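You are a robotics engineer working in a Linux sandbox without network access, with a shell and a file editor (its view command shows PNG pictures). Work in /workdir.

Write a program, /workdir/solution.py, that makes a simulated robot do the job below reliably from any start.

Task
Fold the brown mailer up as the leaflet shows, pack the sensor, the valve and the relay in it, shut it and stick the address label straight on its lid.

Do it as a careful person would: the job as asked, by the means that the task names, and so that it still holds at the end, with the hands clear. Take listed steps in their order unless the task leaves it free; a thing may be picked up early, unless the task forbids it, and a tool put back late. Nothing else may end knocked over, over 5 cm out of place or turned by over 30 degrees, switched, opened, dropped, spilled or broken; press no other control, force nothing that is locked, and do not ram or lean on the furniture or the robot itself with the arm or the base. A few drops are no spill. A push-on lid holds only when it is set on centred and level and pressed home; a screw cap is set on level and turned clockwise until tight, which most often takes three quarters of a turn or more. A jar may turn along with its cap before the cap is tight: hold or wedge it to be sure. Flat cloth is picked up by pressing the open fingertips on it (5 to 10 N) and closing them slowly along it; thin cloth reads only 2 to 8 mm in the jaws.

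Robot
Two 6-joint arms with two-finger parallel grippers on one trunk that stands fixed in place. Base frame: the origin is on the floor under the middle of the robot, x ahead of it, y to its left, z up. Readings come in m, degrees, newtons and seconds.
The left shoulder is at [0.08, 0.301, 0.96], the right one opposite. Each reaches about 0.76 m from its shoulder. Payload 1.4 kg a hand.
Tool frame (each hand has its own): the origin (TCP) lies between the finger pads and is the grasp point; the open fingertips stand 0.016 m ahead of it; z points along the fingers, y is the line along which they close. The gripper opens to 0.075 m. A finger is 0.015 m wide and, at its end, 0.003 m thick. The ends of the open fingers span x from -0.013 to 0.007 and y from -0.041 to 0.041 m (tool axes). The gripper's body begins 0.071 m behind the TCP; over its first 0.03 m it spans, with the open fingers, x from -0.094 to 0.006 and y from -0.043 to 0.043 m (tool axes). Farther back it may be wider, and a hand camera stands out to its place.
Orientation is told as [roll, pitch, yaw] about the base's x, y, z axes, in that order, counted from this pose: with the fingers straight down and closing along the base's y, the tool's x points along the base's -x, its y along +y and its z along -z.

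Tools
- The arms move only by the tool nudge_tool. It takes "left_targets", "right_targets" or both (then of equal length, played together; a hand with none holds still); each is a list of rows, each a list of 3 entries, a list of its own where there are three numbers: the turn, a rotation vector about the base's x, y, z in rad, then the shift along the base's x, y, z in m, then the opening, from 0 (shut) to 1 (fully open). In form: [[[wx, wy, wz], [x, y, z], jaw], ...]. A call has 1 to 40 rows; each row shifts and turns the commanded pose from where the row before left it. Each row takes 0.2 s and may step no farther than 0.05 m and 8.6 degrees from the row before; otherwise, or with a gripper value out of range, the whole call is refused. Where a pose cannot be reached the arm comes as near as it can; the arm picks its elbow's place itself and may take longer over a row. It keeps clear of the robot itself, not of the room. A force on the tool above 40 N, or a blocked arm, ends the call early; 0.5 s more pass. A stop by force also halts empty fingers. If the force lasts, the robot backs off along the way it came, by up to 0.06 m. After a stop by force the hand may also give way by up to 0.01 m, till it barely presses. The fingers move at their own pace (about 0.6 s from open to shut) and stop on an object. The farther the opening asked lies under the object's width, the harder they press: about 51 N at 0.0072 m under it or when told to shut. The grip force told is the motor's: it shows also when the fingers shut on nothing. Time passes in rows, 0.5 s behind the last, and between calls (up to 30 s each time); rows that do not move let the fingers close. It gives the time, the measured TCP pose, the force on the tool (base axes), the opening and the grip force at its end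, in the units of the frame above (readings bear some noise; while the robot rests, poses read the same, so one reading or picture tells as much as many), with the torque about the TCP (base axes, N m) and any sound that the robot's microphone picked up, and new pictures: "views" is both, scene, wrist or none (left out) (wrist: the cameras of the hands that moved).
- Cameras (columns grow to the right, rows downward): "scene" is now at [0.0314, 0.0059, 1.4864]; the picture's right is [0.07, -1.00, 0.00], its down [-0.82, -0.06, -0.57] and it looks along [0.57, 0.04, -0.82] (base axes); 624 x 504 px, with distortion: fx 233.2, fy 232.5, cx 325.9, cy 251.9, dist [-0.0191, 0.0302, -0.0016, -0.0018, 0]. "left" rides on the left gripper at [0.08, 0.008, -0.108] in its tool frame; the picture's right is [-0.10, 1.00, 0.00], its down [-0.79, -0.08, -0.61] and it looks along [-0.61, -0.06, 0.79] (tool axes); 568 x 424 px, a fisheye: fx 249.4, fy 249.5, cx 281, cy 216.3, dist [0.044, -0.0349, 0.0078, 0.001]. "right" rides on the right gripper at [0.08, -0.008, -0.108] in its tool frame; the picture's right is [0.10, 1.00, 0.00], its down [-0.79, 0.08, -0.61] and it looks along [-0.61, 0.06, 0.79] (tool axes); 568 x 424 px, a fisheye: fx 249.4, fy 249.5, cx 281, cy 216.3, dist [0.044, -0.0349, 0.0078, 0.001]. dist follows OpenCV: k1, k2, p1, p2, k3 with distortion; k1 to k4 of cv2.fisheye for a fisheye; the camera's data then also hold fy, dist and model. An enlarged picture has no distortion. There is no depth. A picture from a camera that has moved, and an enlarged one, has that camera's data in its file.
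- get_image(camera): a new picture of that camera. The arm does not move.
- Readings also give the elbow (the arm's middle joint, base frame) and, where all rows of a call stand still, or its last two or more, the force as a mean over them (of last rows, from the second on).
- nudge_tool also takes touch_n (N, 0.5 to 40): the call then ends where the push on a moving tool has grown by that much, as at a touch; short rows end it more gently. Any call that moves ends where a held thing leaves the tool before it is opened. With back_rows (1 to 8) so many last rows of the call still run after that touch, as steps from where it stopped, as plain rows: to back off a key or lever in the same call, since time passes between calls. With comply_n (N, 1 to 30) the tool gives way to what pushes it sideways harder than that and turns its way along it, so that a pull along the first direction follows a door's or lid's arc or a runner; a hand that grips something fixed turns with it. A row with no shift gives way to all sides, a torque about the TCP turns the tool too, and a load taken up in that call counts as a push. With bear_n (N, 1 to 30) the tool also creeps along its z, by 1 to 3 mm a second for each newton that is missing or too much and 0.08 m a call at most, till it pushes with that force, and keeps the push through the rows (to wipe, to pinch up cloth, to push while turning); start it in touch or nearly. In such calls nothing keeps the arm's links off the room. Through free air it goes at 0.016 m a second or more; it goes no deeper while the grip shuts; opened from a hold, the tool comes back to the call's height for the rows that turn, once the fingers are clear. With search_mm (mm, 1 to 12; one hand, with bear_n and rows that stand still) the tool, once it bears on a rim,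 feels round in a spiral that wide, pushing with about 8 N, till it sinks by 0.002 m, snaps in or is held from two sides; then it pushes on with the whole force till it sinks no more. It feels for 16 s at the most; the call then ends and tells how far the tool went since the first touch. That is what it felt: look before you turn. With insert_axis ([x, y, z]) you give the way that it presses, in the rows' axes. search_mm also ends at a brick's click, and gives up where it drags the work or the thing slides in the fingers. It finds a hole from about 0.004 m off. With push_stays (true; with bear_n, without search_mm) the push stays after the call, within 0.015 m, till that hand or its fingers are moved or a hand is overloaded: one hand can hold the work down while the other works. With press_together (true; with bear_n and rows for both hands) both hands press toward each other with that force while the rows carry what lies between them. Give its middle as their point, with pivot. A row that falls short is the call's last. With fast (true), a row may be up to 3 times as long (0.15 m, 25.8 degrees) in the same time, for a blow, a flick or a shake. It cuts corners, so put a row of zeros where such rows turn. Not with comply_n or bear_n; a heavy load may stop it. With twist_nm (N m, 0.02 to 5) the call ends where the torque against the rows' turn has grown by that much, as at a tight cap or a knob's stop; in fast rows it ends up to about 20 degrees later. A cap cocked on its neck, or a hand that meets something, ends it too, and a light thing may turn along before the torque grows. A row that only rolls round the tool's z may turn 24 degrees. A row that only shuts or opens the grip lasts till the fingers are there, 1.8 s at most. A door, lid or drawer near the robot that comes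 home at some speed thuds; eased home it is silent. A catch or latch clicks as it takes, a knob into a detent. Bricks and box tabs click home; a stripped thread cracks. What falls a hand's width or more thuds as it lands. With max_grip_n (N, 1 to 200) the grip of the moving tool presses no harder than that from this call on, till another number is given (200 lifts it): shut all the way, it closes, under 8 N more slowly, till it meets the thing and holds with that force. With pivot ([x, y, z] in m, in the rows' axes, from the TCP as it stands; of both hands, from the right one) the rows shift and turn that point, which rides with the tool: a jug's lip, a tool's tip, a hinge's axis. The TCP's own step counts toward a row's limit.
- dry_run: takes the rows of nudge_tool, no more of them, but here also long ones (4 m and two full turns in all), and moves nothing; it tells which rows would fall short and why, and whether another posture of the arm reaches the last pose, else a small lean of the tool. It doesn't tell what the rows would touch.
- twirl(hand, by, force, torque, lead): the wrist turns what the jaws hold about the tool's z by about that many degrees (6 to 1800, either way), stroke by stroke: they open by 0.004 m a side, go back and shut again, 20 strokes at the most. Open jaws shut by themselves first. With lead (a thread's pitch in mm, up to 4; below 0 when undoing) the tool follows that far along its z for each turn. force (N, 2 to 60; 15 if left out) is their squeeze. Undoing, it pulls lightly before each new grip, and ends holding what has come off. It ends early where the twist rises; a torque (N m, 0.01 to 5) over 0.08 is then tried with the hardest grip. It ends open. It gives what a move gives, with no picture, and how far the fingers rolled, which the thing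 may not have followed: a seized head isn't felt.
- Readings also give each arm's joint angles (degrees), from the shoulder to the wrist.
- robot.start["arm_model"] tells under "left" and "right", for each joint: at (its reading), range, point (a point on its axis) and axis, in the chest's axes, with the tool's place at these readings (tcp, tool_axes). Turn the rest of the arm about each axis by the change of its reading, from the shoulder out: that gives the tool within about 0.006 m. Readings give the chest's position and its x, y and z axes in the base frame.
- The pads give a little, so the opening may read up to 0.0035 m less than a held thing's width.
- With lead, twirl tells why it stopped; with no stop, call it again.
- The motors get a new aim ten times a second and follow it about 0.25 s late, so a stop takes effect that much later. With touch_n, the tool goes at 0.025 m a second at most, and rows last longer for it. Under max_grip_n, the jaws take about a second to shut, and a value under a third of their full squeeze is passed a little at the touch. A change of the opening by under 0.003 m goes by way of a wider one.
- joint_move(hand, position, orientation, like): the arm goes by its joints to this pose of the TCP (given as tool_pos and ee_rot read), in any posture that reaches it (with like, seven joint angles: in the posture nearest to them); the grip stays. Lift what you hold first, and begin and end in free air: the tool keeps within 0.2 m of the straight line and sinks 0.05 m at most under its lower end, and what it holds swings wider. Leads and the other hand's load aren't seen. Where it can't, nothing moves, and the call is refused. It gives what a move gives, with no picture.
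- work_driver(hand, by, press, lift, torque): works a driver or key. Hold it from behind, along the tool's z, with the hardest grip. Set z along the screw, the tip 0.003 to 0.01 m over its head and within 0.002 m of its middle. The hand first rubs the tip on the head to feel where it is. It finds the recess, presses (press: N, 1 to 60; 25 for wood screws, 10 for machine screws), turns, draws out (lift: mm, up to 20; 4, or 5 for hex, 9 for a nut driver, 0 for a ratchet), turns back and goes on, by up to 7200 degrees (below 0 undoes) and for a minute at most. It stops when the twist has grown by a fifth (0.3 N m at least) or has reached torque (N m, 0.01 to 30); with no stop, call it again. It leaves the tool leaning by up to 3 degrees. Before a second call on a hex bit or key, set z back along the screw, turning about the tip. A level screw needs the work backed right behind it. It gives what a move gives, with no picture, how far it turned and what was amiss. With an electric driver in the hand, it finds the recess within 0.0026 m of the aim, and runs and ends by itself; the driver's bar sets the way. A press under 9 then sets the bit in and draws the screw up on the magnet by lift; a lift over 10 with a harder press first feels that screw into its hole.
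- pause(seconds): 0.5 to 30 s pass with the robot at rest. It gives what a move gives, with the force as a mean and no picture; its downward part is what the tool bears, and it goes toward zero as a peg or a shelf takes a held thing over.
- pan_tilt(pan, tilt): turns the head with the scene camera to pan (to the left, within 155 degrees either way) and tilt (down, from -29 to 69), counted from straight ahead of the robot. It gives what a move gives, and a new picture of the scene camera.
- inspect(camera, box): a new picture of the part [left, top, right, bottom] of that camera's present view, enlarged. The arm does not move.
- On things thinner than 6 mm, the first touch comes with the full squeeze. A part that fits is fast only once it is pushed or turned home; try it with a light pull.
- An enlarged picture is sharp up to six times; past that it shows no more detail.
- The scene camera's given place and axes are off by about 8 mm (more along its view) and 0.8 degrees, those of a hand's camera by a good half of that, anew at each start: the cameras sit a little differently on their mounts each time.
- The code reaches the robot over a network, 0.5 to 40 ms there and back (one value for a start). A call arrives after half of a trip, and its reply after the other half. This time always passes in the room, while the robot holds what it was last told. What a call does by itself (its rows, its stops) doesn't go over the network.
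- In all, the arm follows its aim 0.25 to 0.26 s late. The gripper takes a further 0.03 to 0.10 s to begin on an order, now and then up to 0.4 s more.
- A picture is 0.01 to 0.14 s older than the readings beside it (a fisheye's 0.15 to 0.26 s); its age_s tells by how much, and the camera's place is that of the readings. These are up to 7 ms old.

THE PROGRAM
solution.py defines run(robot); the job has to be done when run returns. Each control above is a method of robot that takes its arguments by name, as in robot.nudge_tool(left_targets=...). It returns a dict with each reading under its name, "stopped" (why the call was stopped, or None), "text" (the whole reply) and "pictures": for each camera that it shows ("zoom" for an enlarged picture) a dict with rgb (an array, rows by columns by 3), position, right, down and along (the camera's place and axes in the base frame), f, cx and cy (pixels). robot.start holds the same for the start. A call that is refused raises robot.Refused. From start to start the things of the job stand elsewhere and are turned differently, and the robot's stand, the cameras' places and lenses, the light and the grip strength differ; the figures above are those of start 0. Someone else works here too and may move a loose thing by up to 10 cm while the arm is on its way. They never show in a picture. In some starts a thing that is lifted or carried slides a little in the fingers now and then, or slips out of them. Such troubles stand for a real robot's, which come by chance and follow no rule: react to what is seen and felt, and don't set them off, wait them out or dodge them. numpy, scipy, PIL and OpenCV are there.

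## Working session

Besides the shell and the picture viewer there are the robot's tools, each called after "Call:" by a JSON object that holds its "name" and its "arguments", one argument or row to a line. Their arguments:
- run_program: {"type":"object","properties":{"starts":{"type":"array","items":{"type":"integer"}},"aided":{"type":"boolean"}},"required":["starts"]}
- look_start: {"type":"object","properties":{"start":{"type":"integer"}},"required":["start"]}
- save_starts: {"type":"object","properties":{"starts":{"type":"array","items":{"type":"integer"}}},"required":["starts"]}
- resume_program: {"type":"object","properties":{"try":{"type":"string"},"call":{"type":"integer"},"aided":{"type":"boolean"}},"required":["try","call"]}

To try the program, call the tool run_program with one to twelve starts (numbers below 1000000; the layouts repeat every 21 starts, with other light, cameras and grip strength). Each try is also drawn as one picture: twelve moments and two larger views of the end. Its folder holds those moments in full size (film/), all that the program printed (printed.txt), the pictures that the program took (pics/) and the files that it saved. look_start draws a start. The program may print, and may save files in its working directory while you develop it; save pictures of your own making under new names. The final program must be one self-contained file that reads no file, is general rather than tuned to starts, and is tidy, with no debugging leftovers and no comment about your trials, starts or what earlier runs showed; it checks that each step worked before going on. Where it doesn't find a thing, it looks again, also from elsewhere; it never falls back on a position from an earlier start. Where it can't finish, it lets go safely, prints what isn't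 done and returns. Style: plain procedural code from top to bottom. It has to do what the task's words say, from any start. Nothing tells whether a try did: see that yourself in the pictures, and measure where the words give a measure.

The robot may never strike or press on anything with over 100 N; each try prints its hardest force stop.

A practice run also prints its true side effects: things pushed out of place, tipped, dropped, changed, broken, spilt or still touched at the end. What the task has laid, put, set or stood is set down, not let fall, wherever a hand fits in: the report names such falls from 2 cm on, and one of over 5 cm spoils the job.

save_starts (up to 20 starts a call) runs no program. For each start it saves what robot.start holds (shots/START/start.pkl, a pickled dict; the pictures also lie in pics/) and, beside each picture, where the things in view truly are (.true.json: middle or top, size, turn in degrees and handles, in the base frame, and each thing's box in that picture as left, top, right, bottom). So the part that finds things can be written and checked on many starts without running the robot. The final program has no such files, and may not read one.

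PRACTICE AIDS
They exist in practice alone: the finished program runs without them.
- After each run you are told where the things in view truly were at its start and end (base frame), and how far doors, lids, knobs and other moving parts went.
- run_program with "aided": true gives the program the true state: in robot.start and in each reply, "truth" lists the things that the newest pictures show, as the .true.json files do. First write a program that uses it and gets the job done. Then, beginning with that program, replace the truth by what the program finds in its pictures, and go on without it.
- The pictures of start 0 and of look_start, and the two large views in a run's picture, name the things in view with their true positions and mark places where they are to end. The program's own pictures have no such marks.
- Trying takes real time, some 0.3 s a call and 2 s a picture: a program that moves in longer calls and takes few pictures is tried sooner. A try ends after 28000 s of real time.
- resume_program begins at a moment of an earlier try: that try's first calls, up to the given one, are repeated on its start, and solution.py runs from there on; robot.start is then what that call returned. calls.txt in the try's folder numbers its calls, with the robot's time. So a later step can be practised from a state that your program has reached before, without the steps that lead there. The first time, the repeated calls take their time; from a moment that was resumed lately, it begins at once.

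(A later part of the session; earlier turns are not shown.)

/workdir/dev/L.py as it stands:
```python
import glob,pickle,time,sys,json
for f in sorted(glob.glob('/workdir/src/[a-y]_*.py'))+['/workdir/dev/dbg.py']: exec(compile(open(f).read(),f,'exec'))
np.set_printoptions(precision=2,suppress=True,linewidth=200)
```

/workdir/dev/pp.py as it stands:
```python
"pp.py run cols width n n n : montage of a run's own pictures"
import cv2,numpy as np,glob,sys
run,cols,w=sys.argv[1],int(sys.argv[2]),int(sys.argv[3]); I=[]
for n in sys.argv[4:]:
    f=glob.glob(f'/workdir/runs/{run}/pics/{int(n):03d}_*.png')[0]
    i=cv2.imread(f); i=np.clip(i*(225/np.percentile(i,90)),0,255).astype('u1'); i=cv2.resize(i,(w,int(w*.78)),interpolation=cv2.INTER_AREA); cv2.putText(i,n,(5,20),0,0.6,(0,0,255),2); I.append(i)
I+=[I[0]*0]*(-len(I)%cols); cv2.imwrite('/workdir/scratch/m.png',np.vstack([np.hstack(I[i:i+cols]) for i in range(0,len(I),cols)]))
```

```bash
cd /workdir && cat src/c_see.py
```

```text
# ---------------------------------------------------------------- pictures

def camera_pose(pic):
    T = shift(1000 * np.array(pic['position']))
    u, _, v = np.linalg.svd(np.column_stack([pic['right'], pic['down'], pic['along']]))
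    T[:3, :3] = u @ v
    return T


def project(pic, p):
    """Pixels of points given in the camera's axes."""
    x, y, z = np.moveaxis(p, -1, 0)
    k = pic.get('dist')
    if 'fish' in str(pic.get('model')):
        r = np.hypot(x, y) + 1e-9
        t = np.minimum(np.arctan2(r, z), 1.6)
        g = t * (1 + k[0] * t ** 2 + k[1] * t ** 4 + k[2] * t ** 6 + k[3] * t ** 8) / r
        x, y = x * g, y * g
    else:
        x, y = x / np.maximum(z, 1), y / np.maximum(z, 1)
        if k is not None:
            r = np.minimum(x * x + y * y, 4)
            g = 1 + k[0] * r + k[1] * r * r
            x, y = x * g + 2 * k[2] * x * y + k[3] * (r + 2 * x * x), y * g + k[2] * (r + 2 * y * y) + 2 * k[3] * x * y
    return np.stack([pic['cx'] + pic['f'] * x, pic['cy'] + pic.get('fy', pic['f']) * y], -1)


def sample(image, px):
    return cv2.remap(image, px.astype(np.float32), None, cv2.INTER_LINEAR, borderValue=0)


def prepare(pic):
    """Adds to a picture how brown each pixel is, how much like the table, and where it shows anything."""
    rgb = pic['rgb'].astype(np.float32)
    red, green, blue = np.moveaxis(cv2.GaussianBlur(rgb, (0, 0), 0.8) + 4, -1, 0)
    warm, mid = np.log(red / blue), np.log(green / blue)
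    valid = np.ones(warm.shape, np.uint8)
    if 'fish' in str(pic.get('model')):
        valid[:] = 0
        cv2.circle(valid, (int(pic['cx']), int(pic['cy'])), 268, 1, -1)
    grey = (valid > 0) & (blue > 50) & (warm < 0.1) & (warm > -0.45)
    if grey.any():
        warm, mid = warm - np.median(warm[grey]), mid - np.median(mid[grey])
    pic['brown'] = ((warm > 0.3) & (warm < 1.15) & (mid > 0.42 * warm) & (mid < 0.8 * warm)).astype(np.float32)
    ratio = np.median((blue / red)[pic['brown'] > 0]) if pic['brown'].any() else 0.55
    pic['pale'] = rgb[..., 2] - 0.8 * ratio * rgb[..., 0]
    pic['red'] = cv2.GaussianBlur(rgb[..., 0] - 0.4 * rgb[..., 2], (0, 0), 1)
    pic['warm'], pic['valid'] = warm, cv2.erode(valid, np.ones((5, 5), np.uint8), borderValue=0)
    return pic


def mailer_mask(pic, T, poses, scale=1):
    """The pixels that the mailer covers, with T leading from its axes to the camera's."""
    mask = np.zeros(np.multiply(pic['valid'].shape, scale), np.uint8)
    for name, (points, _) in RIMS.items():
        px = np.clip(project(pic, at(T @ poses[name], np.concatenate([points, points.mean(0)[None]]))), -3000, 3000)
        for face in ((px + 0.5) * scale - 0.5) * 8:
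            cv2.fillPoly(mask, [face.astype(np.int32)], 1, shift=3)
    return mask


def match_outline(pic, T, folds, reach):
    """Pairs points of the mailer's outline with the nearest border between card and background in the picture."""
    poses = panel_poses(folds)
    mask = mailer_mask(pic, T, poses, 2).astype(np.float32)
    names, points, px, normal = [], [], [], []
    for name, (rim, way) in RIMS.items():
        p = project(pic, at(T @ poses[name], rim))
        n = unit(project(pic, at(T @ poses[name], rim + way)) - p)[..., ::-1] * [1, -1]
        plus, minus = (sample(mask, (p + k * n) * 2 + 0.5) for k in (2.5, -2.5))
        n = n * np.sign(minus - plus)[..., None]
        outer = (np.sum((p - p[::-1]) * n, -1) > 0) & (abs(minus - plus) > 0.9)
        outer &= sample(mask, (p + 7 * n) * 2 + 0.5) < 0.1
        names += [name] * outer.sum()
        points.append(rim[outer]), px.append(p[outer]), normal.append(n[outer])
    names, points, px, normal = np.array(names), np.vstack(points), np.vstack(px), np.vstack(normal)
    if len(px) == 0:
        return names, points, px, normal, 0
    steps = np.arange(-reach - 6, reach + 6.1, 0.5)
    line = px[:, None] + steps[:, None] * normal[:, None]
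    pale, brown, valid = (sample(pic[k].astype(np.float32), line) for k in ('pale', 'brown', 'valid'))
    i = np.arange(12, len(steps) - 12)
    rise = (pale[:, i + 2] - pale[:, i - 2]) / (pale[:, i + 5] + 10).clip(10)
    good = (brown[:, i - 12] > 0.5) & (brown[:, i + 7] < 0.5) & (brown[:, i + 12] < 0.5) & (valid[:, i + 5] * valid[:, i - 12] > 0.9)
    rise = np.where(good & (rise > 0.1), pale[:, i + 2] - pale[:, i - 2], 0)
    best = np.argmax(rise / (1 + (steps[i] / reach) ** 2), 1)
    rows = np.arange(len(px))
    found = (rise[rows, best] > 0) & (best > 0) & (best < len(i) - 1)
    near = i[best][:, None] + np.arange(-3, 4)
    slope = (pale[rows[:, None], near + 1] - pale[rows[:, None], near - 1]).clip(1e-3) ** 2
    offset = (steps[near] * slope).sum(1) / slope.sum(1)
    seen = int(((valid[:, len(steps) // 2] > 0.9) & (brown[:, len(steps) // 2 - 12] > 0.5)).sum())
    return names[found], points[found], (px + offset[:, None] * normal)[found], normal[found], seen


def match_lines(pic, T, folds, reach):
    """Pairs points of the creases, cuts and slots in view with the nearest dark lines in the picture."""
    poses = panel_poses(folds)
    lines = [line for line in LINES if all(abs(folds.get(name, 0)) < 8 for name in line[1])]
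    if not lines:
        return np.array([], str), np.zeros((0, 3)), np.zeros((0, 2)), np.zeros((0, 2)), 0
    names = np.array([panel for panel, _, p in lines for _ in p])
    points = np.vstack([p for _, _, p in lines])
    here, along, across = (np.vstack([at(poses[panel], p + unit(p[1] - p[0]) @ R) for panel, _, p in lines])
                           for R in (np.zeros((3, 3)), np.eye(3), turn(Z, 90)[:3, :3]))
    px, along, across = (project(pic, at(T, p)) for p in (here, along, across))
    along = unit(along - px)
    normal = along[:, ::-1] * [1, -1]
    scale = abs(np.sum((across - px) * normal, 1))
    steps = np.arange(-reach - 1, reach + 1.1, 0.5)
    line = px[:, None] + steps[:, None] * normal[:, None]
    flank = (np.maximum(3, 5 * scale)[:, None] * normal)[:, None]
    middle, one, other = (sum(sample(pic['red'], line + k * flank + j * along[:, None]) for j in (-2, 0, 2)) for k in (0, 1, -1))
    clear = np.min([sample(pic['brown'] * pic['valid'], line + k * flank) for k in (1.3, -1.3)], 0) > 0.9
    depth = np.where(clear, 1 - middle / np.minimum(one, other).clip(10), 0)
    best = np.argmax(depth / (1 + (steps / reach) ** 2), 1)
    deepest = depth[np.arange(len(px)), best]
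    weight = (depth - 0.5 * deepest[:, None]).clip(0) * (abs(steps - steps[best, None]) < 2 + 3 * scale[:, None])
    offset = weight @ steps / (weight.sum(1) + 1e-9)
    seen = clear[:, len(steps) // 2] & (scale > 0.5) & ~hidden(here, inv(T)[:3, 3], poses)
    found = seen & (deepest > 0.05) & (best > 0) & (best < len(steps) - 1)
    return names[found], points[found], (px + offset[:, None] * normal)[found], normal[found], int(seen.sum())


def match(pic, T, folds, reach):
    edges, lines = match_outline(pic, T, folds, reach), match_lines(pic, T, folds, min(reach, 10))
    if reach > 12:
        return edges
    return (*[np.concatenate(pair) for pair in zip(edges[:4], lines[:4])], edges[4] + lines[4])


def outline_misses(pic, T, folds, pairs):
    names, points, px, normal, _ = pairs
    poses = panel_poses(folds)
    moved = np.empty_like(points)
    for name in set(names):
        moved[names == name] = at(poses[name], points[names == name])
    return np.sum((project(pic, at(T, moved)) - px) * normal, 1)


def fluting(pic, T, folds, name, edge):
    """How plainly a picture shows the card's flutes along the cut edge of a panel."""
    points = np.concatenate([np.linspace(a, b, int(2 * np.hypot(*np.subtract(a, b)))) for a, b in zip(edge, edge[1:])])
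    points = np.stack([np.c_[points, np.full(len(points), z)] for z in np.arange(-1.5, 4.6, 0.5)])
    line = sample(np.log(pic['rgb'][..., 0].astype(np.float32) + 6), project(pic, at(T @ panel_poses(folds)[name], points)))
    return np.median(abs(cv2.GaussianBlur(line, (7, 1), 1) - cv2.GaussianBlur(line, (31, 1), 6)), 1).max()


def fit_shape(pic, explain, spread):
    """Finds rough numbers v, within three times their spread, for which the mailer covers the brown of a picture."""
    worth = pic['brown'] - 0.4

    def score(v):
        (T,), folds = explain(v)
        return (mailer_mask(pic, T, panel_poses(folds)) * worth).sum() - 30 * np.sum((v / spread) ** 2)

    v = np.zeros(len(spread))
    for size in (1, 0.5, 0.25, 0.12):
        for step in size * np.diag(spread)[spread > 1.9]:
            v = max((v + k * step for k in (0, 1, -1, 2, -2)), key=score)
    return v


def fit_outline(pics, explain, spread, reaches, start=0):
    """Finds the numbers v, each about as large as its spread, for which explain(v) lays the mailer on the pictures.

    explain gives the mailer's pose in each camera, and its folds. Returned are v and the share of the
    outline in view that fits.
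    """
    spread = np.asarray(spread, float)
    v = np.zeros(len(spread)) + start
    centre = v * (abs(v) > spread)

    def misses(v):
        poses, folds = explain(v)
        return np.concatenate([outline_misses(p, T, folds, m) for p, T, m in zip(pics, poses, matches)])

    for reach in reaches:
        poses, folds = explain(v)
        matches = [match(p, T, folds, reach) for p, T in zip(pics, poses)]
        miss = misses(v)
        J = np.column_stack([(misses(v + 0.05 * e) - miss) / 0.05 for e in np.eye(len(v))])
        step = np.zeros(len(v))
        for width in reach * np.array([1, 0.6, 0.4, 0.3, 0.25, 0.25]):
            weight = 1 / (1 + ((miss + J @ step) / width) ** 2) ** 2 / (4 * width) ** 2
            information = J.T @ (J * weight[:, None])
            step = -np.linalg.solve(information + np.diag(spread ** -2), J.T @ (weight * miss) + (v - centre) / spread ** 2)
        v = v + step
    return v, (abs(misses(v)) < 1.3).sum() / max(sum(m[4] for m in matches), 100)
```

```bash
cd /workdir && python3 dev/pp.py 080_start279 3 530 526 529 533 542 543 549 572 576 577; sed -n '/^def look/,/^def /p;/^def check/,/^def /p;/^def see_lid/,/^def /p' src/*.py
```

```text
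def look(h=None, moved=3, unsure=None, half=290, needed=True):
    """Updates the mailer's pose and unsure folds from the scene camera, or these and the hand's pose from its camera.

    Returns the share of the outline that fits; a needed look fails where that is small.
    """
    unsure = unsure or {}
    pic = S['picture'] = picture(h) if h else enlarged(at(S['box'], [0, 40, 60]), half)
    if h:
        S[h]['local'] = np.zeros(6)
    camera = tool_pose(h) if h else scene_camera(pic)

    def state(v):
        folds = {**S['folds'], **{name: S['folds'].get(name, 0) + a for name, a in zip(unsure, v[9:])}}
        return S['box'] @ flat_pose(*v[:3], 0), folds

    def explain(v):
        box, folds = state(v)
        return [inv(twist_at(camera, v[3:9]) @ S[h]['mount'] if h else camera @ twist(v[3:9])) @ box], folds

    own = np.array([1.5, 1.5, 2, 0.6, 0.6, 1] if h else [0.3] * 3 + [0.03] * 3)
    share, v = 0, None
    for far, loose in ((moved, 1), (moved, 5)) if h else ((moved, 1), (20, 1), (50, 1)):
        spread = np.r_[far, far, min(far / 2.5, 12), loose * own, list(unsure.values())]
        fit = (fit_outline([pic], explain, spread, (30, 20) * (loose > 1) + (20, 12, 7, 4, 3, 3)) if h else
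               fit_outline([pic], explain, spread, (12, 7, 4, 3, 3), fit_shape(pic, explain, spread)))
        if v is None or fit[1] > share + 0.1:
            v, share = fit
        if share > (0.8 if h else 0.6):
            break
    debug('look', h or '', v[:3], v[3:9] if h else dict(zip(unsure, [round(state(v)[1][k]) for k in unsure])), round(share, 2), overlay=(pic, explain(v)[0][0], state(v)[1]))
    if share > 0.4:
        S['box'], S['folds'] = state(v)
        if h:
            S[h]['local'] = v[3:9]
    if h:
        S[h]['way'] = {**S[h]['way'], 'pose': twist_at(forward(h, S[h]['q'] + S[h]['offsets']), S[h]['local'] - S[h]['trim'])}
    require(share > 0.4 or not needed, 'the mailer does not look as it should')
    return share


def choose(unsure, *guesses):
def check(moved=8, **unsure):
    """Parks the hands and looks at the mailer; the keywords tell by how much its folds may differ from what was meant."""
    park()
    return look(moved=moved, unsure=unsure)


def fold(name):
def see_lid():
    travel(right=[parked('right') | {'jaw': None}])
    view_lid()
    travel(left=[parked('left')])
    look(moved=8, needed=False)

# ---------------------------------------------------------------- the label
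# Its own axes: the origin is its middle, x runs from its free end toward the feeder, z up.

FEEDER = 75.0  # its height
PINCH = 15  # how much of the label goes between the fingers
DROOP = 11  # how far its other end then hangs down
OVERHANG = 5  # how much farther than its length that end reaches, as the arm gives


def best_places(score, count):
def look_anew(unsure):
    """Finds the mailer and its unsure folds again, and brings it back to its place."""
    if fold('lid') > 15 and not unsure:
        choose(dict(lid=10, tuck=10), *[dict(lid=lid + 90 - fold('back'), tuck=tuck) for lid, tuck in ((18, 55), (52, 55), (90, 85))])
        see_lid()
    elif 'back' in unsure and fold('topL') + fold('topR') == 0:
        park()
        choose(dict(floor=8, back=15), dict(floor=0), dict(floor=22, back=22))
    elif S['place'] is not None:
        check(15, **dict.fromkeys(unsure, 35))
        if apart(S['box'], S['place']) > 45 and fold('front') > 70:
            drag_box(S['place'])
        elif apart(S['box'], S['place']) > 45 and S['folds']:
            slide_to(station(S['place']), 1)


def attempt(step, arguments, unsure):
```

View /workdir/scratch/m.png

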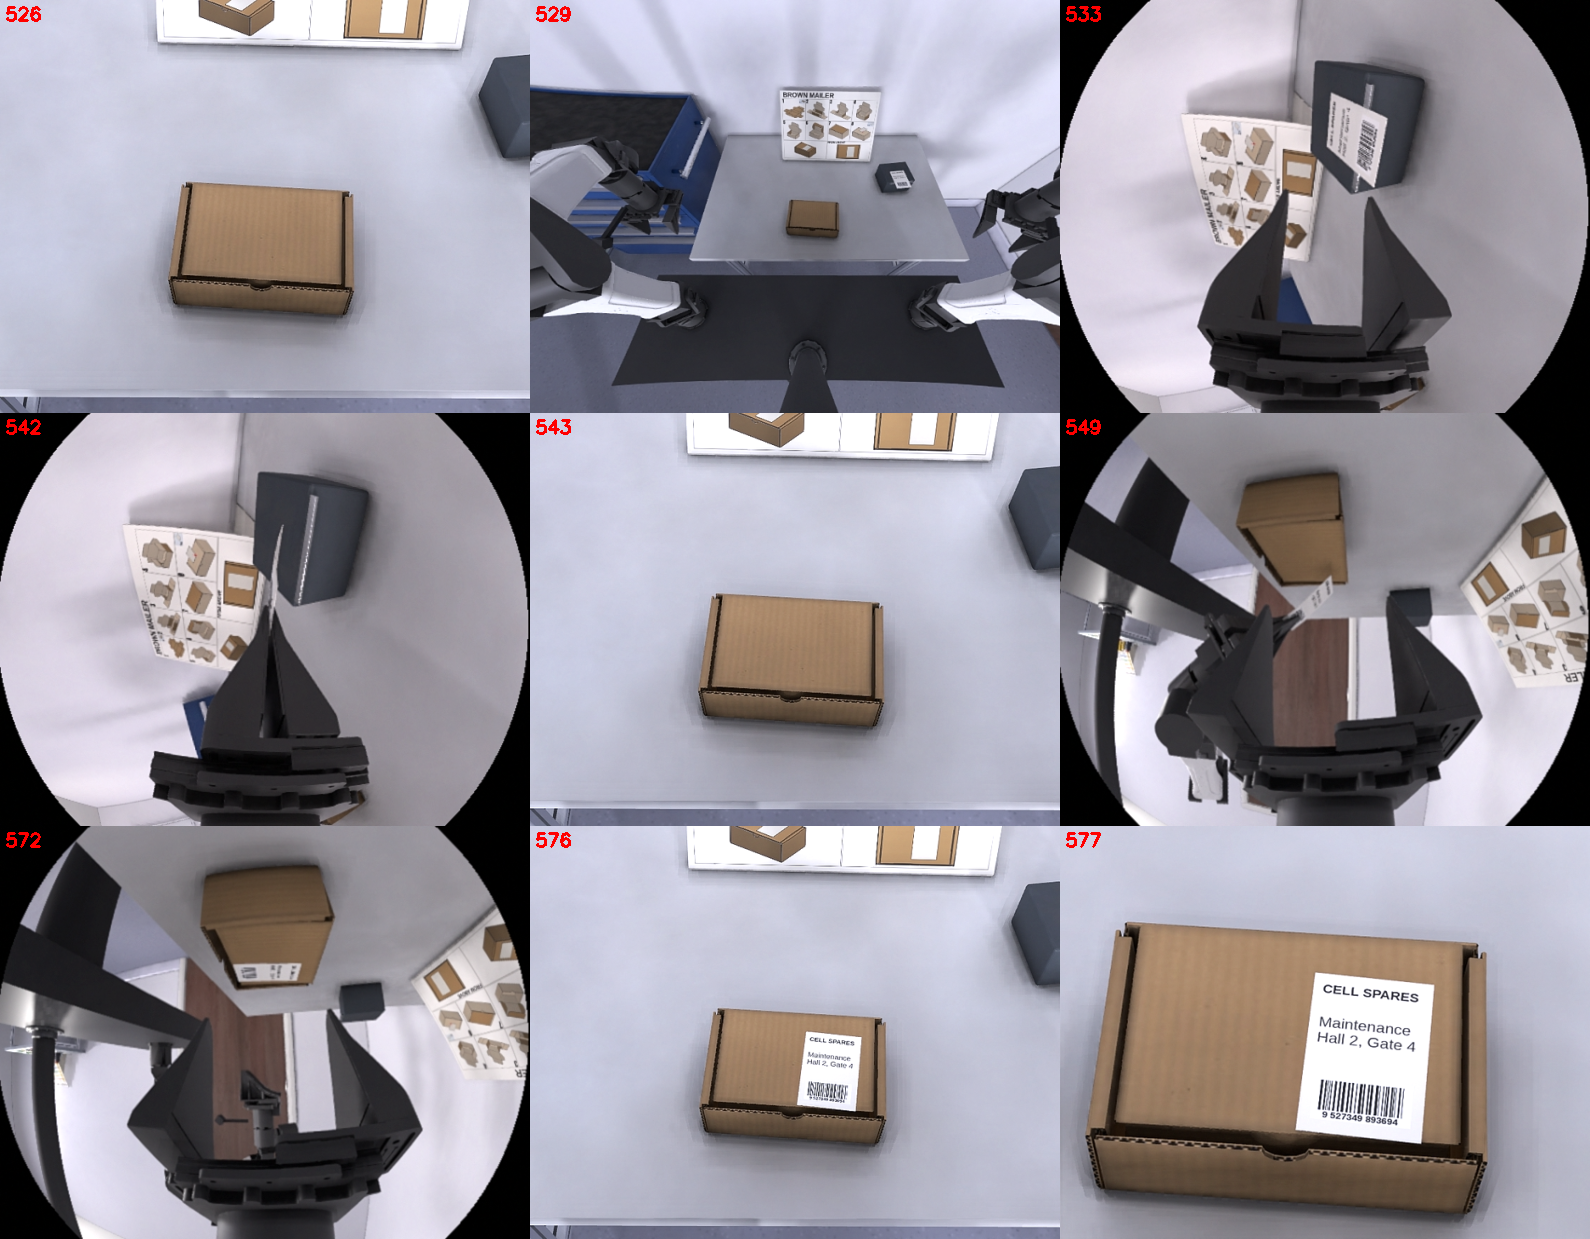

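```bash
cd /workdir && cat dev/lab.py; python3 dev/lab.py 077; for d in runs/077_start*; do echo $d; grep -a "pinch\|in hand" $d/dbg.txt | cut -c1-220; done; cat scratch/lg.py; ls runs/077_start231 | head -5; ls runs/077_start231 | wc -l; ls runs/076_start210
```

```text
import sys,glob,re
for d in sorted(sum([glob.glob('/workdir/runs/%s_start*'%p) for p in sys.argv[1:]],[])):
    t=open(d+'/dbg.txt').read()
    m=re.findall(r'\] \(array\(\[(.*?)\]\), (.*?), (\d+)\)',t); h=re.findall(r'in hand (None|\[.*?\])',t); l=re.findall(r'The label lies.*',t)
    if m: print(d.split('/')[-1],m[-1],h,l)
077_start231 (' 7.9,  5.1, 66. ', '3.0', '2') ['[-16.    5.6  -5.9]'] ['The label lies 11 mm and 2.5 degrees off its place.']
077_start234 ('22.7,  4.4, 66. ', '1.0', '2') ['[ 2.1 -2.1  2. ]'] ['The label lies 5 mm and 0.9 degrees off its place.']
077_start235 (' 8.1,  4.9, 66. ', '-1.0', '2') ['[-14.8  -3.    2.3]'] ['The label lies 10 mm and 0.6 degrees off its place.']
077_start238 ('18.9,  3. , 66. ', '1.0', '2') ['[-2.2  2.3 -1.9]'] ['The label lies 2 mm and 0.8 degrees off its place.']
077_start239 ('22.,  3., 65.', '1.0', '2') ['[ 1.6  1.4 -1.9]'] ['The label lies 4 mm and 1.0 degrees off its place.']
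077_start242 ('19.,  3., 66.', '2.0', '2') ['[-10.6  -0.8  -2.9]'] ['The label lies 2 mm and 1.7 degrees off its place.']
077_start243 ('22.2,  3.8, 65. ', '1.0', '2') ['[ 3.9  6.5 -1.9]'] ['The label lies 5 mm and 0.9 degrees off its place.']
077_start246 ('19.9,  4.3, 66. ', '0.0', '2') ['None'] ['The label lies 4 mm and 0.2 degrees off its place.']
077_start247 ('10.7,  7.4, 66. ', '1.0', '2') ['[-9.8  6.3 -6.7]'] ['The label lies 8 mm and 1.4 degrees off its place.']
077_start248 ('21.3,  2.2, 66. ', '0.0', '2') ['[-0.3  0.9  0.7]'] ['The label lies 4 mm and 0.1 degrees off its place.']
077_start250 ('20. , -0.3, 66. ', '1.0', '2') ['[-1.5 -0.8  1.1]'] ['The label lies 3 mm and 0.7 degrees off its place.']
077_start251 ('25.,  7., 66.', '1.0', '2') ['[-0.7  1.1 -2.6]'] ['The label lies 7 mm and 0.4 degrees off its place.']
runs/077_start231
[68] pinch 2.5 [-0.2 -1.4 -0.3] | Lbackear=91 box[ 8. -2.  1.] y-0 t0
[318] pinch l at [-112.4   62.6  137.8] miss [1.9 1.1 1.1] rot [ 0.  -0.1  0. ] F [-1.3 -5.   0.2] gap 2.4 grip 50
[318] pinch r at [114.5  60.3 135.6] miss [ 0.1 -1.2 -1.2] rot [-0.1  0.3  0.2] F [0.6 2.7 0.1] gap 2.2 grip 51
[363] pinch l at [-35.9  73.9 213.3] miss [ 2.1 -2.9 -0.1] rot [-1.1 -0.7  0.4] F [-2.  -3.7  0.5] gap 2.2 grip 51
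[415] pinch (np.float64(72.5), (0, -1), 39, 39) | Lwalltop=88 Lfrontear=90 Louter=90 Linner=91 Llidwing=89 Lbackear=90 front=84 tuckflap=85 lid=94 box[ 7. -2.  1.] y-1 t0
[433] in hand [-16.    5.6  -5.9] [6.  1.3 0. ] (array([  6.,  22., 111.]), 3.0, 46) | lid=94 Rwalltop=88 tuckflap=85 front=84 Lwalltop=88 Rlidwing=92 back=88 Rinner=91 Llidwing=89 Rfrontear=90 Router=90 Linner=91 Lfront
runs/077_start234
[141] pinch 2.2 [ 1.4 -3.5 -2.2] | Lbackear=90 box[1. 0. 2.] y-0 t0
[388] pinch l at [-113.3   62.4  137.1] miss [1.1 0.2 0.2] rot [-0.5 -0.5  0.7] F [-1.1  2.5 -0.8] gap 2.0 grip 55
[388] pinch r at [114.3  62.5 138.8] miss [-0.1  0.3  2. ] rot [-0.2 -0.1  0.2] F [-0.7 -1.4 -0.2] gap 1.8 grip 55
[432] pinch l at [-37.6  75.9 211.7] miss [ 0.4 -2.6 -1.6] rot [-1.  -0.1  0.5] F [-0.7  0.1  4.1] gap 2.0 grip 55
[485] pinch (np.float64(21.346499580526903), (25, 1), 24, 27) | Lfrontear=90 Lwalltop=88 Louter=90 Linner=92 Llidwing=89 Lbackear=90 box[1. 1. 1.] y1 t0
[503] in hand [ 2.1 -2.1  2. ] [ 3.9 -0.   0. ] (array([ 18.9,  11. , 115. ]), 1.0, 36) | lid=98 Rwalltop=88 tuckflap=81 front=84 Rlidwing=91 Rfrontear=90 Rinner=92 Router=90 Lwalltop=88 back=85 Llidwing=89 Linner=92 Lfr
runs/077_start235
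[119] pinch 2.3 [-2.3 -2.6 -4.5] | Lbackear=91 box[ 4. -4.  1.] y-1 t0
[413] pinch l at [-113.5   62.6  137.5] miss [0.9 0.9 0.7] rot [ 0.2 -0.1  0.5] F [-1.2  1.2  1.9] gap 2.0 grip 53
[413] pinch r at [113.3  63.7 140.1] miss [-1.1  2.1  3.3] rot [0.9 0.2 0.4] F [ 0.2 -0.3  0.8] gap 2.1 grip 53
[456] pinch l at [-35.5  74.2 213.4] miss [ 2.5 -2.4  0. ] rot [-0.9 -0.4  0.4] F [-2.   0.   5.3] gap 2.1 grip 53
[511] pinch (np.float64(71.44303453799566), (-15, -1), 24, 39) | Lwalltop=87 Lfrontear=90 Louter=90 Llidwing=91 Linner=92 Lbackear=90 tuckflap=94 box[ 3. -3.  1.] y-0 t0
[530] in hand [-14.8  -3.    2.3] [6.5 4.3 0. ] (array([  6.5,  12.8, 120. ]), 0.0, 49) | lid=84 tuckflap=94 Rwalltop=94 front=85 Lwalltop=87 Rlidwing=93 Llidwing=91 back=90 Rinner=85 Rfrontear=90 Linner=92 Router=90 Lfr
runs/077_start238
[98] pinch 2.0 [3.2 0.1 0.7] | Lbackear=90 box[-1. -4.  2.] y1 t0
[330] pinch l at [-113.    62.9  137.7] miss [1.4 1.4 1. ] rot [ 0.2 -0.4  0.2] F [-1.5  0.1  0.7] gap 2.2 grip 59
[330] pinch r at [115.5  61.3 137.5] miss [ 1.1 -0.2  0.8] rot [-0.1 -0.1 -0. ] F [ 0.1 -2.4  1.1] gap 2.0 grip 59
[373] pinch l at [-36.4  74.  211.7] miss [ 1.6 -2.7 -1.7] rot [-0.9 -0.1  0.2] F [-0.6 -0.2  3.1] gap 2.2 grip 59
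[428] pinch (np.float64(58.05817321436626), (25, 1), 24, 33) | Lwalltop=87 Lfrontear=90 Louter=90 Linner=92 Llidwing=89 Lbackear=90 box[-1. -3.  1.] y1 t0
[447] in hand [-2.2  2.3 -1.9] [6.  0.6 0. ] (array([ 16.3,  13.9, 114. ]), 1.0, 40) | lid=96 Rwalltop=89 tuckflap=83 front=84 Rlidwing=91 Rfrontear=90 Rinner=91 Router=90 Lwalltop=87 back=86 Llidwing=89 Linner=92 Lfront
runs/077_start239
[104] pinch 2.4 [ 1.7 -1.2  0. ] | Lbackear=90 box[-0. -0.  1.] y0 t0
[355] pinch l at [-111.9   61.   137. ] miss [ 2.5 -0.6  0.3] rot [-0.2 -0.5 -0. ] F [-1.1  1.5 -0.3] gap 1.8 grip 58
[355] pinch r at [112.4  62.2 137.7] miss [-2.   0.6  1. ] rot [-0.2  0.2  0.1] F [ 0.9 -0.5 -0.5] gap 2.2 grip 58
[401] pinch l at [-35.4  71.9 214.5] miss [ 2.6 -3.3  1. ] rot [-0.9 -0.5  0.4] F [-2.3 -3.6  1.4] gap 1.9 grip 58
[453] pinch (np.float64(27.708319989090313), (15, 1), 30, 30) | Lwalltop=88 Louter=90 Linner=92 Llidwing=91 Lbackear=90 box[-1.  0.  1.] y-0 t0
[471] in hand [ 1.6  1.4 -1.9] [ 4.5 -0.7  0. ] (array([ 18.,  14., 113.]), 1.0, 38) | lid=98 Rwalltop=88 tuckflap=81 front=90 Rlidwing=91 Rinner=91 Router=90 Lwalltop=88 back=84 Llidwing=91 Linner=92 Louter=90 Lbackear=
runs/077_start242
[104] pinch 2.2 [ 1.6 -0.1  1.5] | Lbackear=91 box[1. 3. 1.] y1 t0
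[362] pinch l at [-113.5   62.1  137.1] miss [0.9 0.6 0.4] rot [ 0.  -0.3  0.2] F [-0.6  0.5  1.7] gap 2.0 grip 56
[362] pinch r at [115.5  62.1 136.8] miss [1.2 0.6 0.1] rot [ 0.2 -0.3 -0. ] F [-1.9 -2.5  0.6] gap 2.1 grip 56
[407] pinch l at [-37.5  73.8 216.5] miss [ 0.5 -3.2  3.1] rot [-1.1 -0.3  0.1] F [-0.9 -3.3  1.5] gap 2.1 grip 56
[459] pinch (np.float64(78.5), (0, -1), 24, 42) | Lwalltop=88 Louter=90 Linner=91 Llidwing=91 Lbackear=90 box[1. 3. 1.] y0 t0
[477] in hand [-10.6  -0.8  -2.9] [ 4.8 -0.2  0. ] (array([ 17.3,  14.7, 115. ]), 2.0, 49) | lid=93 Rwalltop=88 tuckflap=86 front=88 Rlidwing=91 Lwalltop=88 Rinner=91 back=89 Router=90 Llidwing=91 Linner=91 Lfrontear=90 
runs/077_start243
[114] pinch 1.8 [-0.4 -2.3 -0.8] | Lbackear=91 box[ 1. -3.  2.] y-1 t0
[357] pinch l at [-113.7   63.7  138.4] miss [0.7 2.3 1.6] rot [ 0.2 -0.1  0.1] F [-1.8 -3.   0.2] gap 2.1 grip 59
[357] pinch r at [115.9  63.3 137.1] miss [1.5 1.8 0.3] rot [ 0.6 -0.1  0.5] F [ 0.1 -2.4  0.3] gap 2.1 grip 59
[401] pinch l at [-35.5  73.9 217. ] miss [ 2.5 -2.8  3.6] rot [-0.2 -0.7  0.2] F [0.5 0.3 0.8] gap 1.9 grip 59
[452] pinch (np.float64(52.805922193481905), (15, 1), 45, 39) | Lwalltop=88 Louter=90 Linner=91 Llidwing=90 Lbackear=90 box[ 1. -3.  1.] y-1 t0
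[472] in hand [ 3.9  6.5 -1.9] [5.7 3.8 0. ] (array([ 18.8,  25.7, 119. ]), 1.0, 47) | lid=97 Rwalltop=88 Rlidwing=91 tuckflap=82 front=89 Rinner=92 Router=90 back=85 Lwalltop=88 Llidwing=90 Linner=91 Louter=90 Lbackear=
runs/077_start246
[93] pinch 2.2 [-0.2 -4.4 -3.8] | Lbackear=90 box[-1.  2.  2.] y0 t0
[414] pinch l at [-114.4   64.3  136.1] miss [-0.   2.3 -0.7] rot [ 0.1 -0.3  0.6] F [-0.5  1.2 -0.1] gap 2.1 grip 54
[414] pinch r at [113.5  62.8 136.7] miss [-0.9  0.8 -0.1] rot [-0.3  0.3  0. ] F [ 0.9 -2.8  0.9] gap 2.0 grip 54
[459] pinch l at [-35.6  71.7 208.4] miss [ 2.4 -4.7 -5. ] rot [-1.1 -0.4 -0.3] F [2.1 2.2 0.5] gap 2.0 grip 54
[508] pinch (np.float64(66.0), (-25, -1), 24, 42) | Lwalltop=87 Louter=90 Linner=92 Llidwing=89 Lbackear=90 box[-2.  2.  1.] y0 t0
[527] in hand None [3.6 1.  0. ]  | lid=93 Rwalltop=87 tuckflap=87 front=87 Rlidwing=91 Lwalltop=87 Rinner=92 back=90 Rfrontear=90 Router=90 Llidwing=89 Linner=92 Louter=90
runs/077_start247
[124] pinch 2.3 [ 0.8  4.4 -7.9] | Lbackear=90 box[ 3. -3.  2.] y-1 t0
[395] pinch l at [-113.2   64.4  137.4] miss [1.2 2.9 0.6] rot [ 0.1 -0.3  0.3] F [0.2 2.8 0.4] gap 2.1 grip 56
[395] pinch r at [113.5  60.4 135.9] miss [-0.8 -1.1 -0.8] rot [-0.2  0.1 -0. ] F [ 1.2 -0.9  0.6] gap 2.1 grip 55
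[437] pinch l at [-37.5  74.4 212. ] miss [ 0.5 -0.8 -1.5] rot [-0.8 -0.5  0. ] F [-2.2 -2.   2.7] gap 2.1 grip 55
[487] pinch (np.float64(72.5), (0, -1), 39, 39) | Lwalltop=89 Lfrontear=90 Louter=90 Linner=91 Llidwing=89 Lbackear=90 front=88 tuckflap=83 lid=96 box[ 4. -3.  1.] y-1 t0
[505] in hand [-9.8  6.3 -6.7] [ 5.5 -0.7  0. ] (array([  8.2,  23.3, 112. ]), 2.0, 46) | lid=96 Rwalltop=88 tuckflap=83 front=88 Lwalltop=89 Rlidwing=91 back=86 Rinner=91 Llidwing=89 Router=90 Linner=91 Lfrontear=90 Lou
runs/077_start248
[108] pinch 2.2 [ 0.1  0.8 -0. ] | Lbackear=92 box[-0.  3.  2.] y0 t0
[348] pinch l at [-113.3   65.4  137.7] miss [1.1 3.7 1. ] rot [ 0.3 -0.1  0.2] F [-1.5 -1.5  1.1] gap 2.0 grip 50
[348] pinch r at [114.   63.2 139. ] miss [-0.4  1.5  2.3] rot [ 0.2  0.  -0.1] F [ 0.1 -1.  -0.1] gap 2.0 grip 50
[389] pinch l at [-37.5  74.6 212.8] miss [ 0.5 -1.5 -0.6] rot [-0.7 -0.1  0.4] F [-2.  -0.6  4.3] gap 2.3 grip 50
[440] pinch (np.float64(80.0), (0, -1), 24, 39) | Lwalltop=85 Louter=90 Linner=95 Llidwing=90 Lbackear=90 box[-1.  2.  1.] y0 t0
[460] in hand [-0.3  0.9  0.7] [6.8 3.2 0. ] (array([ 19.6,  17.4, 119. ]), 0.0, 46) | lid=96 Rwalltop=87 tuckflap=84 front=87 Rlidwing=91 Rinner=92 Rfrontear=90 Lwalltop=85 Router=90 back=87 Llidwing=90 Linner=95 Lfront
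runs/077_start250
[108] pinch 1.9 [1.  1.  0.5] | Lbackear=90 box[-2. -0.  1.] y-1 t0
[355] pinch l at [-111.5   61.5  137.5] miss [2.9 0.2 0.7] rot [ 0.  -0.5 -0.1] F [-1.3  3.5 -0.1] gap 2.0 grip 59
[355] pinch r at [114.1  61.1 136.9] miss [-0.3 -0.2  0.2] rot [0.5 0.4 0.6] F [-0.4 -2.6  0.5] gap 2.3 grip 59
[399] pinch l at [-37.6  72.5 212.7] miss [ 0.4 -2.5 -0.8] rot [-1.1 -0.2  0.5] F [-1.2  1.8  4.6] gap 2.1 grip 60
[451] pinch (np.float64(80.0), (0, -1), 24, 39) | Lwalltop=88 Louter=90 Linner=91 Llidwing=89 Lbackear=90 box[-2. -0.  1.] y-0 t0
[469] in hand [-1.5 -0.8  1.1] [4.1 0.3 0. ] (array([ 17.2,  12.7, 120. ]), 1.0, 46) | lid=94 Rwalltop=88 tuckflap=86 front=88 Rlidwing=92 Lwalltop=88 Rinner=91 Router=90 back=89 Llidwing=89 Linner=91 Louter=90 box[-2.  
runs/077_start251
[123] pinch 2.0 [ 0.5 -1.5 -1.7] | Lbackear=90 box[2. 2. 1.] y1 t0
[370] pinch l at [-112.3   63.4  140.3] miss [2.  3.1 3.4] rot [ 0.5 -0.4 -0. ] F [-1.1 -3.1  0.3] gap 1.9 grip 53
[370] pinch r at [113.8  61.8 138.2] miss [-0.6  1.5  1.3] rot [ 0.1  0.  -0. ] F [ 0.9 -4.3  0. ] gap 2.0 grip 53
[413] pinch l at [-36.6  76.4 218.4] miss [1.4 2.6 4.8] rot [ 0.5 -0.4  0.5] F [-0.7 -4.3  2. ] gap 2.0 grip 53
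[467] pinch (np.float64(77.5), (-5, -1), 24, 39) | Lwalltop=88 Lfrontear=90 Louter=90 Linner=91 Llidwing=91 Lbackear=90 Rwalltop=93 Rfrontear=90 front=85 box[3. 2. 1.] y0 t0
[485] in hand [-0.7  1.1 -2.6] [5.3 0.9 0. ] (array([ 21.,  18., 115.]), 1.0, 47) | lid=97 Rwalltop=93 tuckflap=82 front=85 Rlidwing=90 Rinner=86 Lwalltop=88 Rfrontear=90 Router=90 back=85 Llidwing=91 Linner=91 Lfrontear
exec(open('/workdir/dev/L.py').read())
def load(run):
    L=[]
    with open(f'/workdir/runs/{run}/log.pkl','rb') as f:
        while True:
            try: L.append(pickle.load(f))
            except EOFError: break
    return L
def state(run,ck):
    S.update(pickle.loads(zlib.decompress(base64.b64decode(open(f'/workdir/runs/{run}/ck_{ck}.txt').read()))))
def pics(run):
    out=[]
    for n,r in load(run):
        for k,p in r.get('pictures',{}).items():
            p=dict(p); p['rgb']=cv2.imdecode(p['rgb'],1); p['truth']={t['name']:t for t in r.get('truth') or []}; p['key']=k; out.append(p)
    return out
def bright(im,q=93): return np.clip(im*(225/np.percentile(im,q)),0,255).astype('u1')
calls.txt
ck_01.n
ck_01.txt
ck_02.n
ck_02.txt
143
calls.txt
film.png
printed.txt
solution.py
```

```bash
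cd /workdir && cat src/d_move.py | sed -n 1,330p; cat dev/e32.py dev/mk.sh
```

```text
# ---------------------------------------------------------------- moving the arms

LOW = np.array([-148, -88, 15, -88, 2, -118.0])
HIGH = np.array([173, 118, 175, 88, 178, 118.0])
STIFFNESS = np.radians([80, 80, 80, 10, 10, 10]) * 1000  # N mm a degree
FRICTION = np.array([0.35, 1.15, 0.9, 0.85, 0.65, 0.62])  # degrees by which a joint trails its command
TIP = np.array([0, 0, 16.0])
OPEN = 75.0


class Failed(Exception):
    """A step did not work."""


def require(condition, trouble):
    if not condition:
        raise Failed(trouble)


def call(name, **arguments):
    reply = getattr(S['robot'], name)(**arguments)
    if 'left_tool_pos' in reply:
        S['reply'] = reply
    S['clicks'] += reply['text'].count('click')
    return reply


def begin(robot):
    S.update(robot=robot, reply=robot.start, box=np.eye(4), folds={}, scene=np.eye(4), place=None, carried=None, pinch=None,
             clicks=0)
    for h in SIDE:
        T = read_pose(h, robot.start)
        S[h] = dict(command=T, q=joints_for(h, T), lead=np.zeros(6), offsets=np.zeros(6), local=np.zeros(6),
                    trim=np.zeros(6), jaw=OPEN, way=way(T), mount=MOUNT[h])


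def read_joints(h):
    return joints_for(h, read_pose(h, S['reply']))


def tool_pose(h):
    """Where the hand truly is."""
    return twist_at(forward(h, read_joints(h) + S[h]['offsets']), S[h]['local'])


def twist_at(T, v):
    """A tool pose shifted by v[:3] and turned by v[3:] about its tip, in base axes."""
    return shift(v[:3]) @ turn(v[3:], np.linalg.norm(v[3:]), at(T, TIP)) @ T


def gap(h):
    return 1000 * S['reply'][h + '_finger_gap']


def way(pose, point=TIP, force=(0, 0, 0), jaw=None, free=False):
    """A pose to pass, with the force that the tool's point is to push with; a free one is reached joint by joint."""
    return dict(pose=pose, point=np.array(point, float), force=np.array(force, float), jaw=jaw, free=free)


def aim(place, fingers, closing, point=TIP, force=(0, 0, 0), frame=None, **more):
    """The way that puts a point of the tool at a place; everything is given in the mailer's axes or another frame."""
    frame = S['box'] if frame is None else frame
    z = unit(fingers)
    y = unit(closing - z * (z @ closing))
    T = np.eye(4)
    T[:3, :3] = np.column_stack([np.cross(y, z), y, z])
    return way(frame @ shift(place) @ T @ shift(-np.array(point)), point, frame[:3, :3] @ force, **more)


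def shifted(w, by=(0, 0, 0), force=None, frame=None, **more):
    """The same way, moved along the mailer's axes or with another force."""
    R = (S['box'] if frame is None else frame)[:3, :3]
    return {**w, 'pose': shift(R @ by) @ w['pose'], 'force': w['force'] if force is None else R @ force,
            'jaw': None, 'free': False, **more}


def margin(h, pose):
    """By how many degrees the joints stay inside their ranges."""
    q = joints_for(h, pose) - S[h]['offsets']
    return min((q - LOW).min(), (HIGH - q).min(), q[2] - 20)


def leeway(h, pose, trunk=193):
    """How much room a pose leaves at the joints, over the table and before the trunk; 3 mm count as a degree."""
    x, y, z = np.vstack([chain(h, joints_for(h, pose))[0][3:5], at(pose, [[88, 0, -120], [-96, 45, -70], [-96, -45, -70]])]).T
    ahead = np.where(abs(y) > 230, 99, x - trunk + 20 * (z > 1010))
    return min(margin(h, pose), (z.min() - TABLE - 13) / 3, ahead.min() / 3)


def between(h, a, b, step):
    """The ways of single rows from a to b."""
    start, end = at(a['pose'], b['point']), at(b['pose'], b['point'])
    spin = rotvec(b['pose'] @ inv(a['pose']))
    qa, qb = joints_for(h, a['pose']), joints_for(h, b['pose'])
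    angle = np.linalg.norm(qb - qa) if b['free'] else np.linalg.norm(spin)
    n = int(max(np.linalg.norm(end - start) / step, angle / min(7.5, 0.6 * step),
                np.linalg.norm(b['force'] - a['force']) / 2.5)) + 1
    ways = []
    for t in np.arange(1, n + 1) / n:
        pose = shift(t * (end - start)) @ turn(spin, t * np.linalg.norm(spin), start) @ a['pose']
        if b['free']:
            straight, pose = pose, forward(h, qa + t * (qb - qa))
            pose = shift(max(0, (at(straight, TIP) - at(pose, TIP))[2]) * Z) @ pose
        ways.append({**b, 'pose': pose, 'force': a['force'] + t * (b['force'] - a['force'])})
    return ways


def command_for(h, w):
    """The command that brings the soft, rubbing joints to a way."""
    arm = S[h]
    q = joints_for(h, twist_at(w['pose'], arm['trim'] - arm['local'])) - arm['offsets']
    arm['lead'] = np.clip(arm['lead'] + 8 * (q - arm['q']), -FRICTION, FRICTION)
    arm['q'], arm['way'] = q, w
    points, axes, T = chain(h, q)
    load = np.cross(axes, at(T, w['point']) - points) @ w['force'] / STIFFNESS
    return forward(h, np.clip(q + arm['lead'] + load, LOW + 0.5, HIGH - 0.5))


def move(step=30, rest=0, options=None, **ways):
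    """Takes one or both hands along their ways, by about step mm a row; two hands keep in time way by way."""
    goals = []
    for i in range(max(map(len, ways.values()))):
        paths = {h: between(h, S[h]['way'], w[i], step) if i < len(w) else [S[h]['way']] for h, w in ways.items()}
        n = max(map(len, paths.values()))
        for k in range(n):
            goals.append({})
            for h, path in paths.items():
                w = path[-(-(k + 1) * len(path) // n) - 1]
                S[h]['jaw'] = S[h]['jaw'] if w['jaw'] is None else w['jaw']
                goals[-1][h] = command_for(h, w), S[h]['jaw']
    play(goals + goals[-1:] * rest, options or {}, (step <= 15) + (step <= 30))


def play(goals, options, bumps):
    """Sends the hands through commanded poses and openings, going on after so many stops."""
    while goals:
        rows, reached = {h: [] for h in goals[0]}, []
        command = {h: S[h]['command'] for h in rows}
        for i, goal in enumerate(goals):
            steps = {h: np.r_[(T - command[h])[:3, 3], rotvec(T @ inv(command[h]))] for h, (T, _) in goal.items()}
            parts = int(max(max(np.linalg.norm(v[:3]) / 49, np.linalg.norm(v[3:]) / 8.5) for v in steps.values())) + 1
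            if len(reached) + parts > 40:
                break
            for _ in range(parts):
                for h, v in steps.items():
                    rows[h].append([list(np.radians(v[3:] / parts)), list(v[:3] / parts / 1000), goal[h][1] / OPEN])
                    command[h] = shift(v[:3] / parts) @ turn(v[3:], np.linalg.norm(v[3:]) / parts, command[h][:3, 3]) @ command[h]
                reached.append((i, dict(command)))
        reply = call('nudge_tool', **{h + '_targets': r for h, r in rows.items()}, **options)
        cut = re.search(r'(?:stopped in|as the arm can:) row (\d+)', reply['text'])
        row = int(cut[1]) - 1 if cut else len(reached) - 1
        for h in rows:
            before, goal = reached[row - 1][1][h] if row else S[h]['command'], reached[row][1][h]
            short = re.search(h + r' hand out of reach.*?short by ([\d.]+) m and ([\d.]+) deg', reply['text'])
            S[h]['command'] = stopped_short(before, goal, short) if short else goal
        if 'out of reach' in reply['text'] and not reply['stopped']:
            require(all(apart(S[h]['command'], goals[reached[row][0]][h][0]) < 70 for h in rows), 'a hand cannot get to its place')
        goals = goals[reached[row][0] + (not reply['stopped']):]
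        if reply['stopped']:
            goals = [{h: (S[h]['command'], S[h]['jaw']) for h in SIDE} | goal for goal in goals]
            for h in SIDE:
                S[h]['command'] = read_pose(h, reply)
            bumps -= 'held thing left' not in reply['stopped']
            require(bumps >= 0, 'a move ended short: ' + reply['stopped'])


def apart(a, b):
    """How far two poses are apart, with 3 mm for each degree."""
    return np.linalg.norm((b - a)[:3, 3]) + 3 * np.linalg.norm(rotvec(b @ inv(a)))


def stopped_short(a, b, short):
    """Where the command stands after a row from a to b has fallen short."""
    t = np.clip(1 - (1000 * float(short[1]) + 3 * float(short[2])) / (apart(a, b) + 1e-9), 0, 1)
    spin = rotvec(b @ inv(a))
    return shift(t * (b - a)[:3, 3]) @ turn(spin, t * np.linalg.norm(spin), a[:3, 3]) @ a


def miss(h):
    """How far the tool's point is from its way, in the mailer's axes."""
    w = S[h]['way']
    return S['box'][:3, :3].T @ (at(tool_pose(h), w['point']) - at(w['pose'], w['point']))


def where(h, point=None):
    """The place of a point of the tool in the mailer's axes."""
    return at(inv(S['box']) @ tool_pose(h), S[h]['way']['point'] if point is None else point)


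def settle(h, axes=(1, 1, 1), close=0.8, tries=3):
    """Corrects the command till the hand is on its way along the given axes of the mailer."""
    for _ in range(tries):
        off = S['box'][:3, :3] @ (miss(h) * axes)
        tilt = rotvec(tool_pose(h) @ inv(S[h]['way']['pose']))
        if np.linalg.norm(off) < close:
            return
        S[h]['trim'] = np.clip(S[h]['trim'] - 0.7 * np.r_[off, tilt], -25, 25)
        move(**{h: [S[h]['way']]})


def approach(h, ways):
    """Goes along ways twice, the second time corrected by what the hand has missed their end by."""
    move(step=8, **{h: ways})
    S[h]['trim'][:3] -= S['box'][:3, :3] @ miss(h)
    move(step=8, **{h: ways})


def travel(**ways):
    """Takes hands through free air."""
    for h in ways:
        S[h]['trim'] = np.zeros(6)
    move(step=45, **{h: [{**w, 'free': True} for w in path] for h, path in ways.items()})


def parked(h):
    return way(shift(270, 400 * SIDE[h], 960) @ DOWN, jaw=OPEN)


def ready(h):
    """The way over the table from which a hand goes out to the parts."""
    return way(shift(330, min(330, S['edge'] - 110) if h == 'left' else -330, 920) @ DOWN)


def aside(h):
    """The way on which an arm hides nothing of the table."""
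    return way(shift(200, 470 * SIDE[h], 1010) @ turn(Z, 30 * SIDE[h]) @ DOWN, jaw=OPEN)


def run(robot):
    D['file']=True
    if STATE: restore(robot)
    else: begin(robot); S['step']=0
    while S['step']<len(STEPS):
        what,*a=STEPS[S['step']]
        if not attempt(*a):
            _print('FAILED in',what,'call',D['n'])
            try: withdraw()
            except Exception: print(traceback.format_exc())
            return
        S['step']+=1; checkpoint('%02d'%S['step']); print('   done:',what)
        if S['step']==globals().get('UNTIL'): break
#!/bin/bash
# mk.sh prog.py [run:checkpoint ...]
cd /workdir; cat src/[a-y]_*.py dev/dbg.py $1 > solution.py; shift
python3 - "$@" >> solution.py <<'P'
import sys,pickle,zlib,base64
out={}
for a in sys.argv[1:]:
    run,ck=a.split(':'); t=open(f'runs/{run}/ck_{ck}.txt').read(); n=int(open(f'runs/{run}/ck_{ck}.n').read())
    out[pickle.loads(zlib.decompress(base64.b64decode(t)))['reply']['time']]=(t,n); print(run,'call',n,file=sys.stderr)
print('STATE=',out or None)
P
python3 -m py_compile solution.py
```

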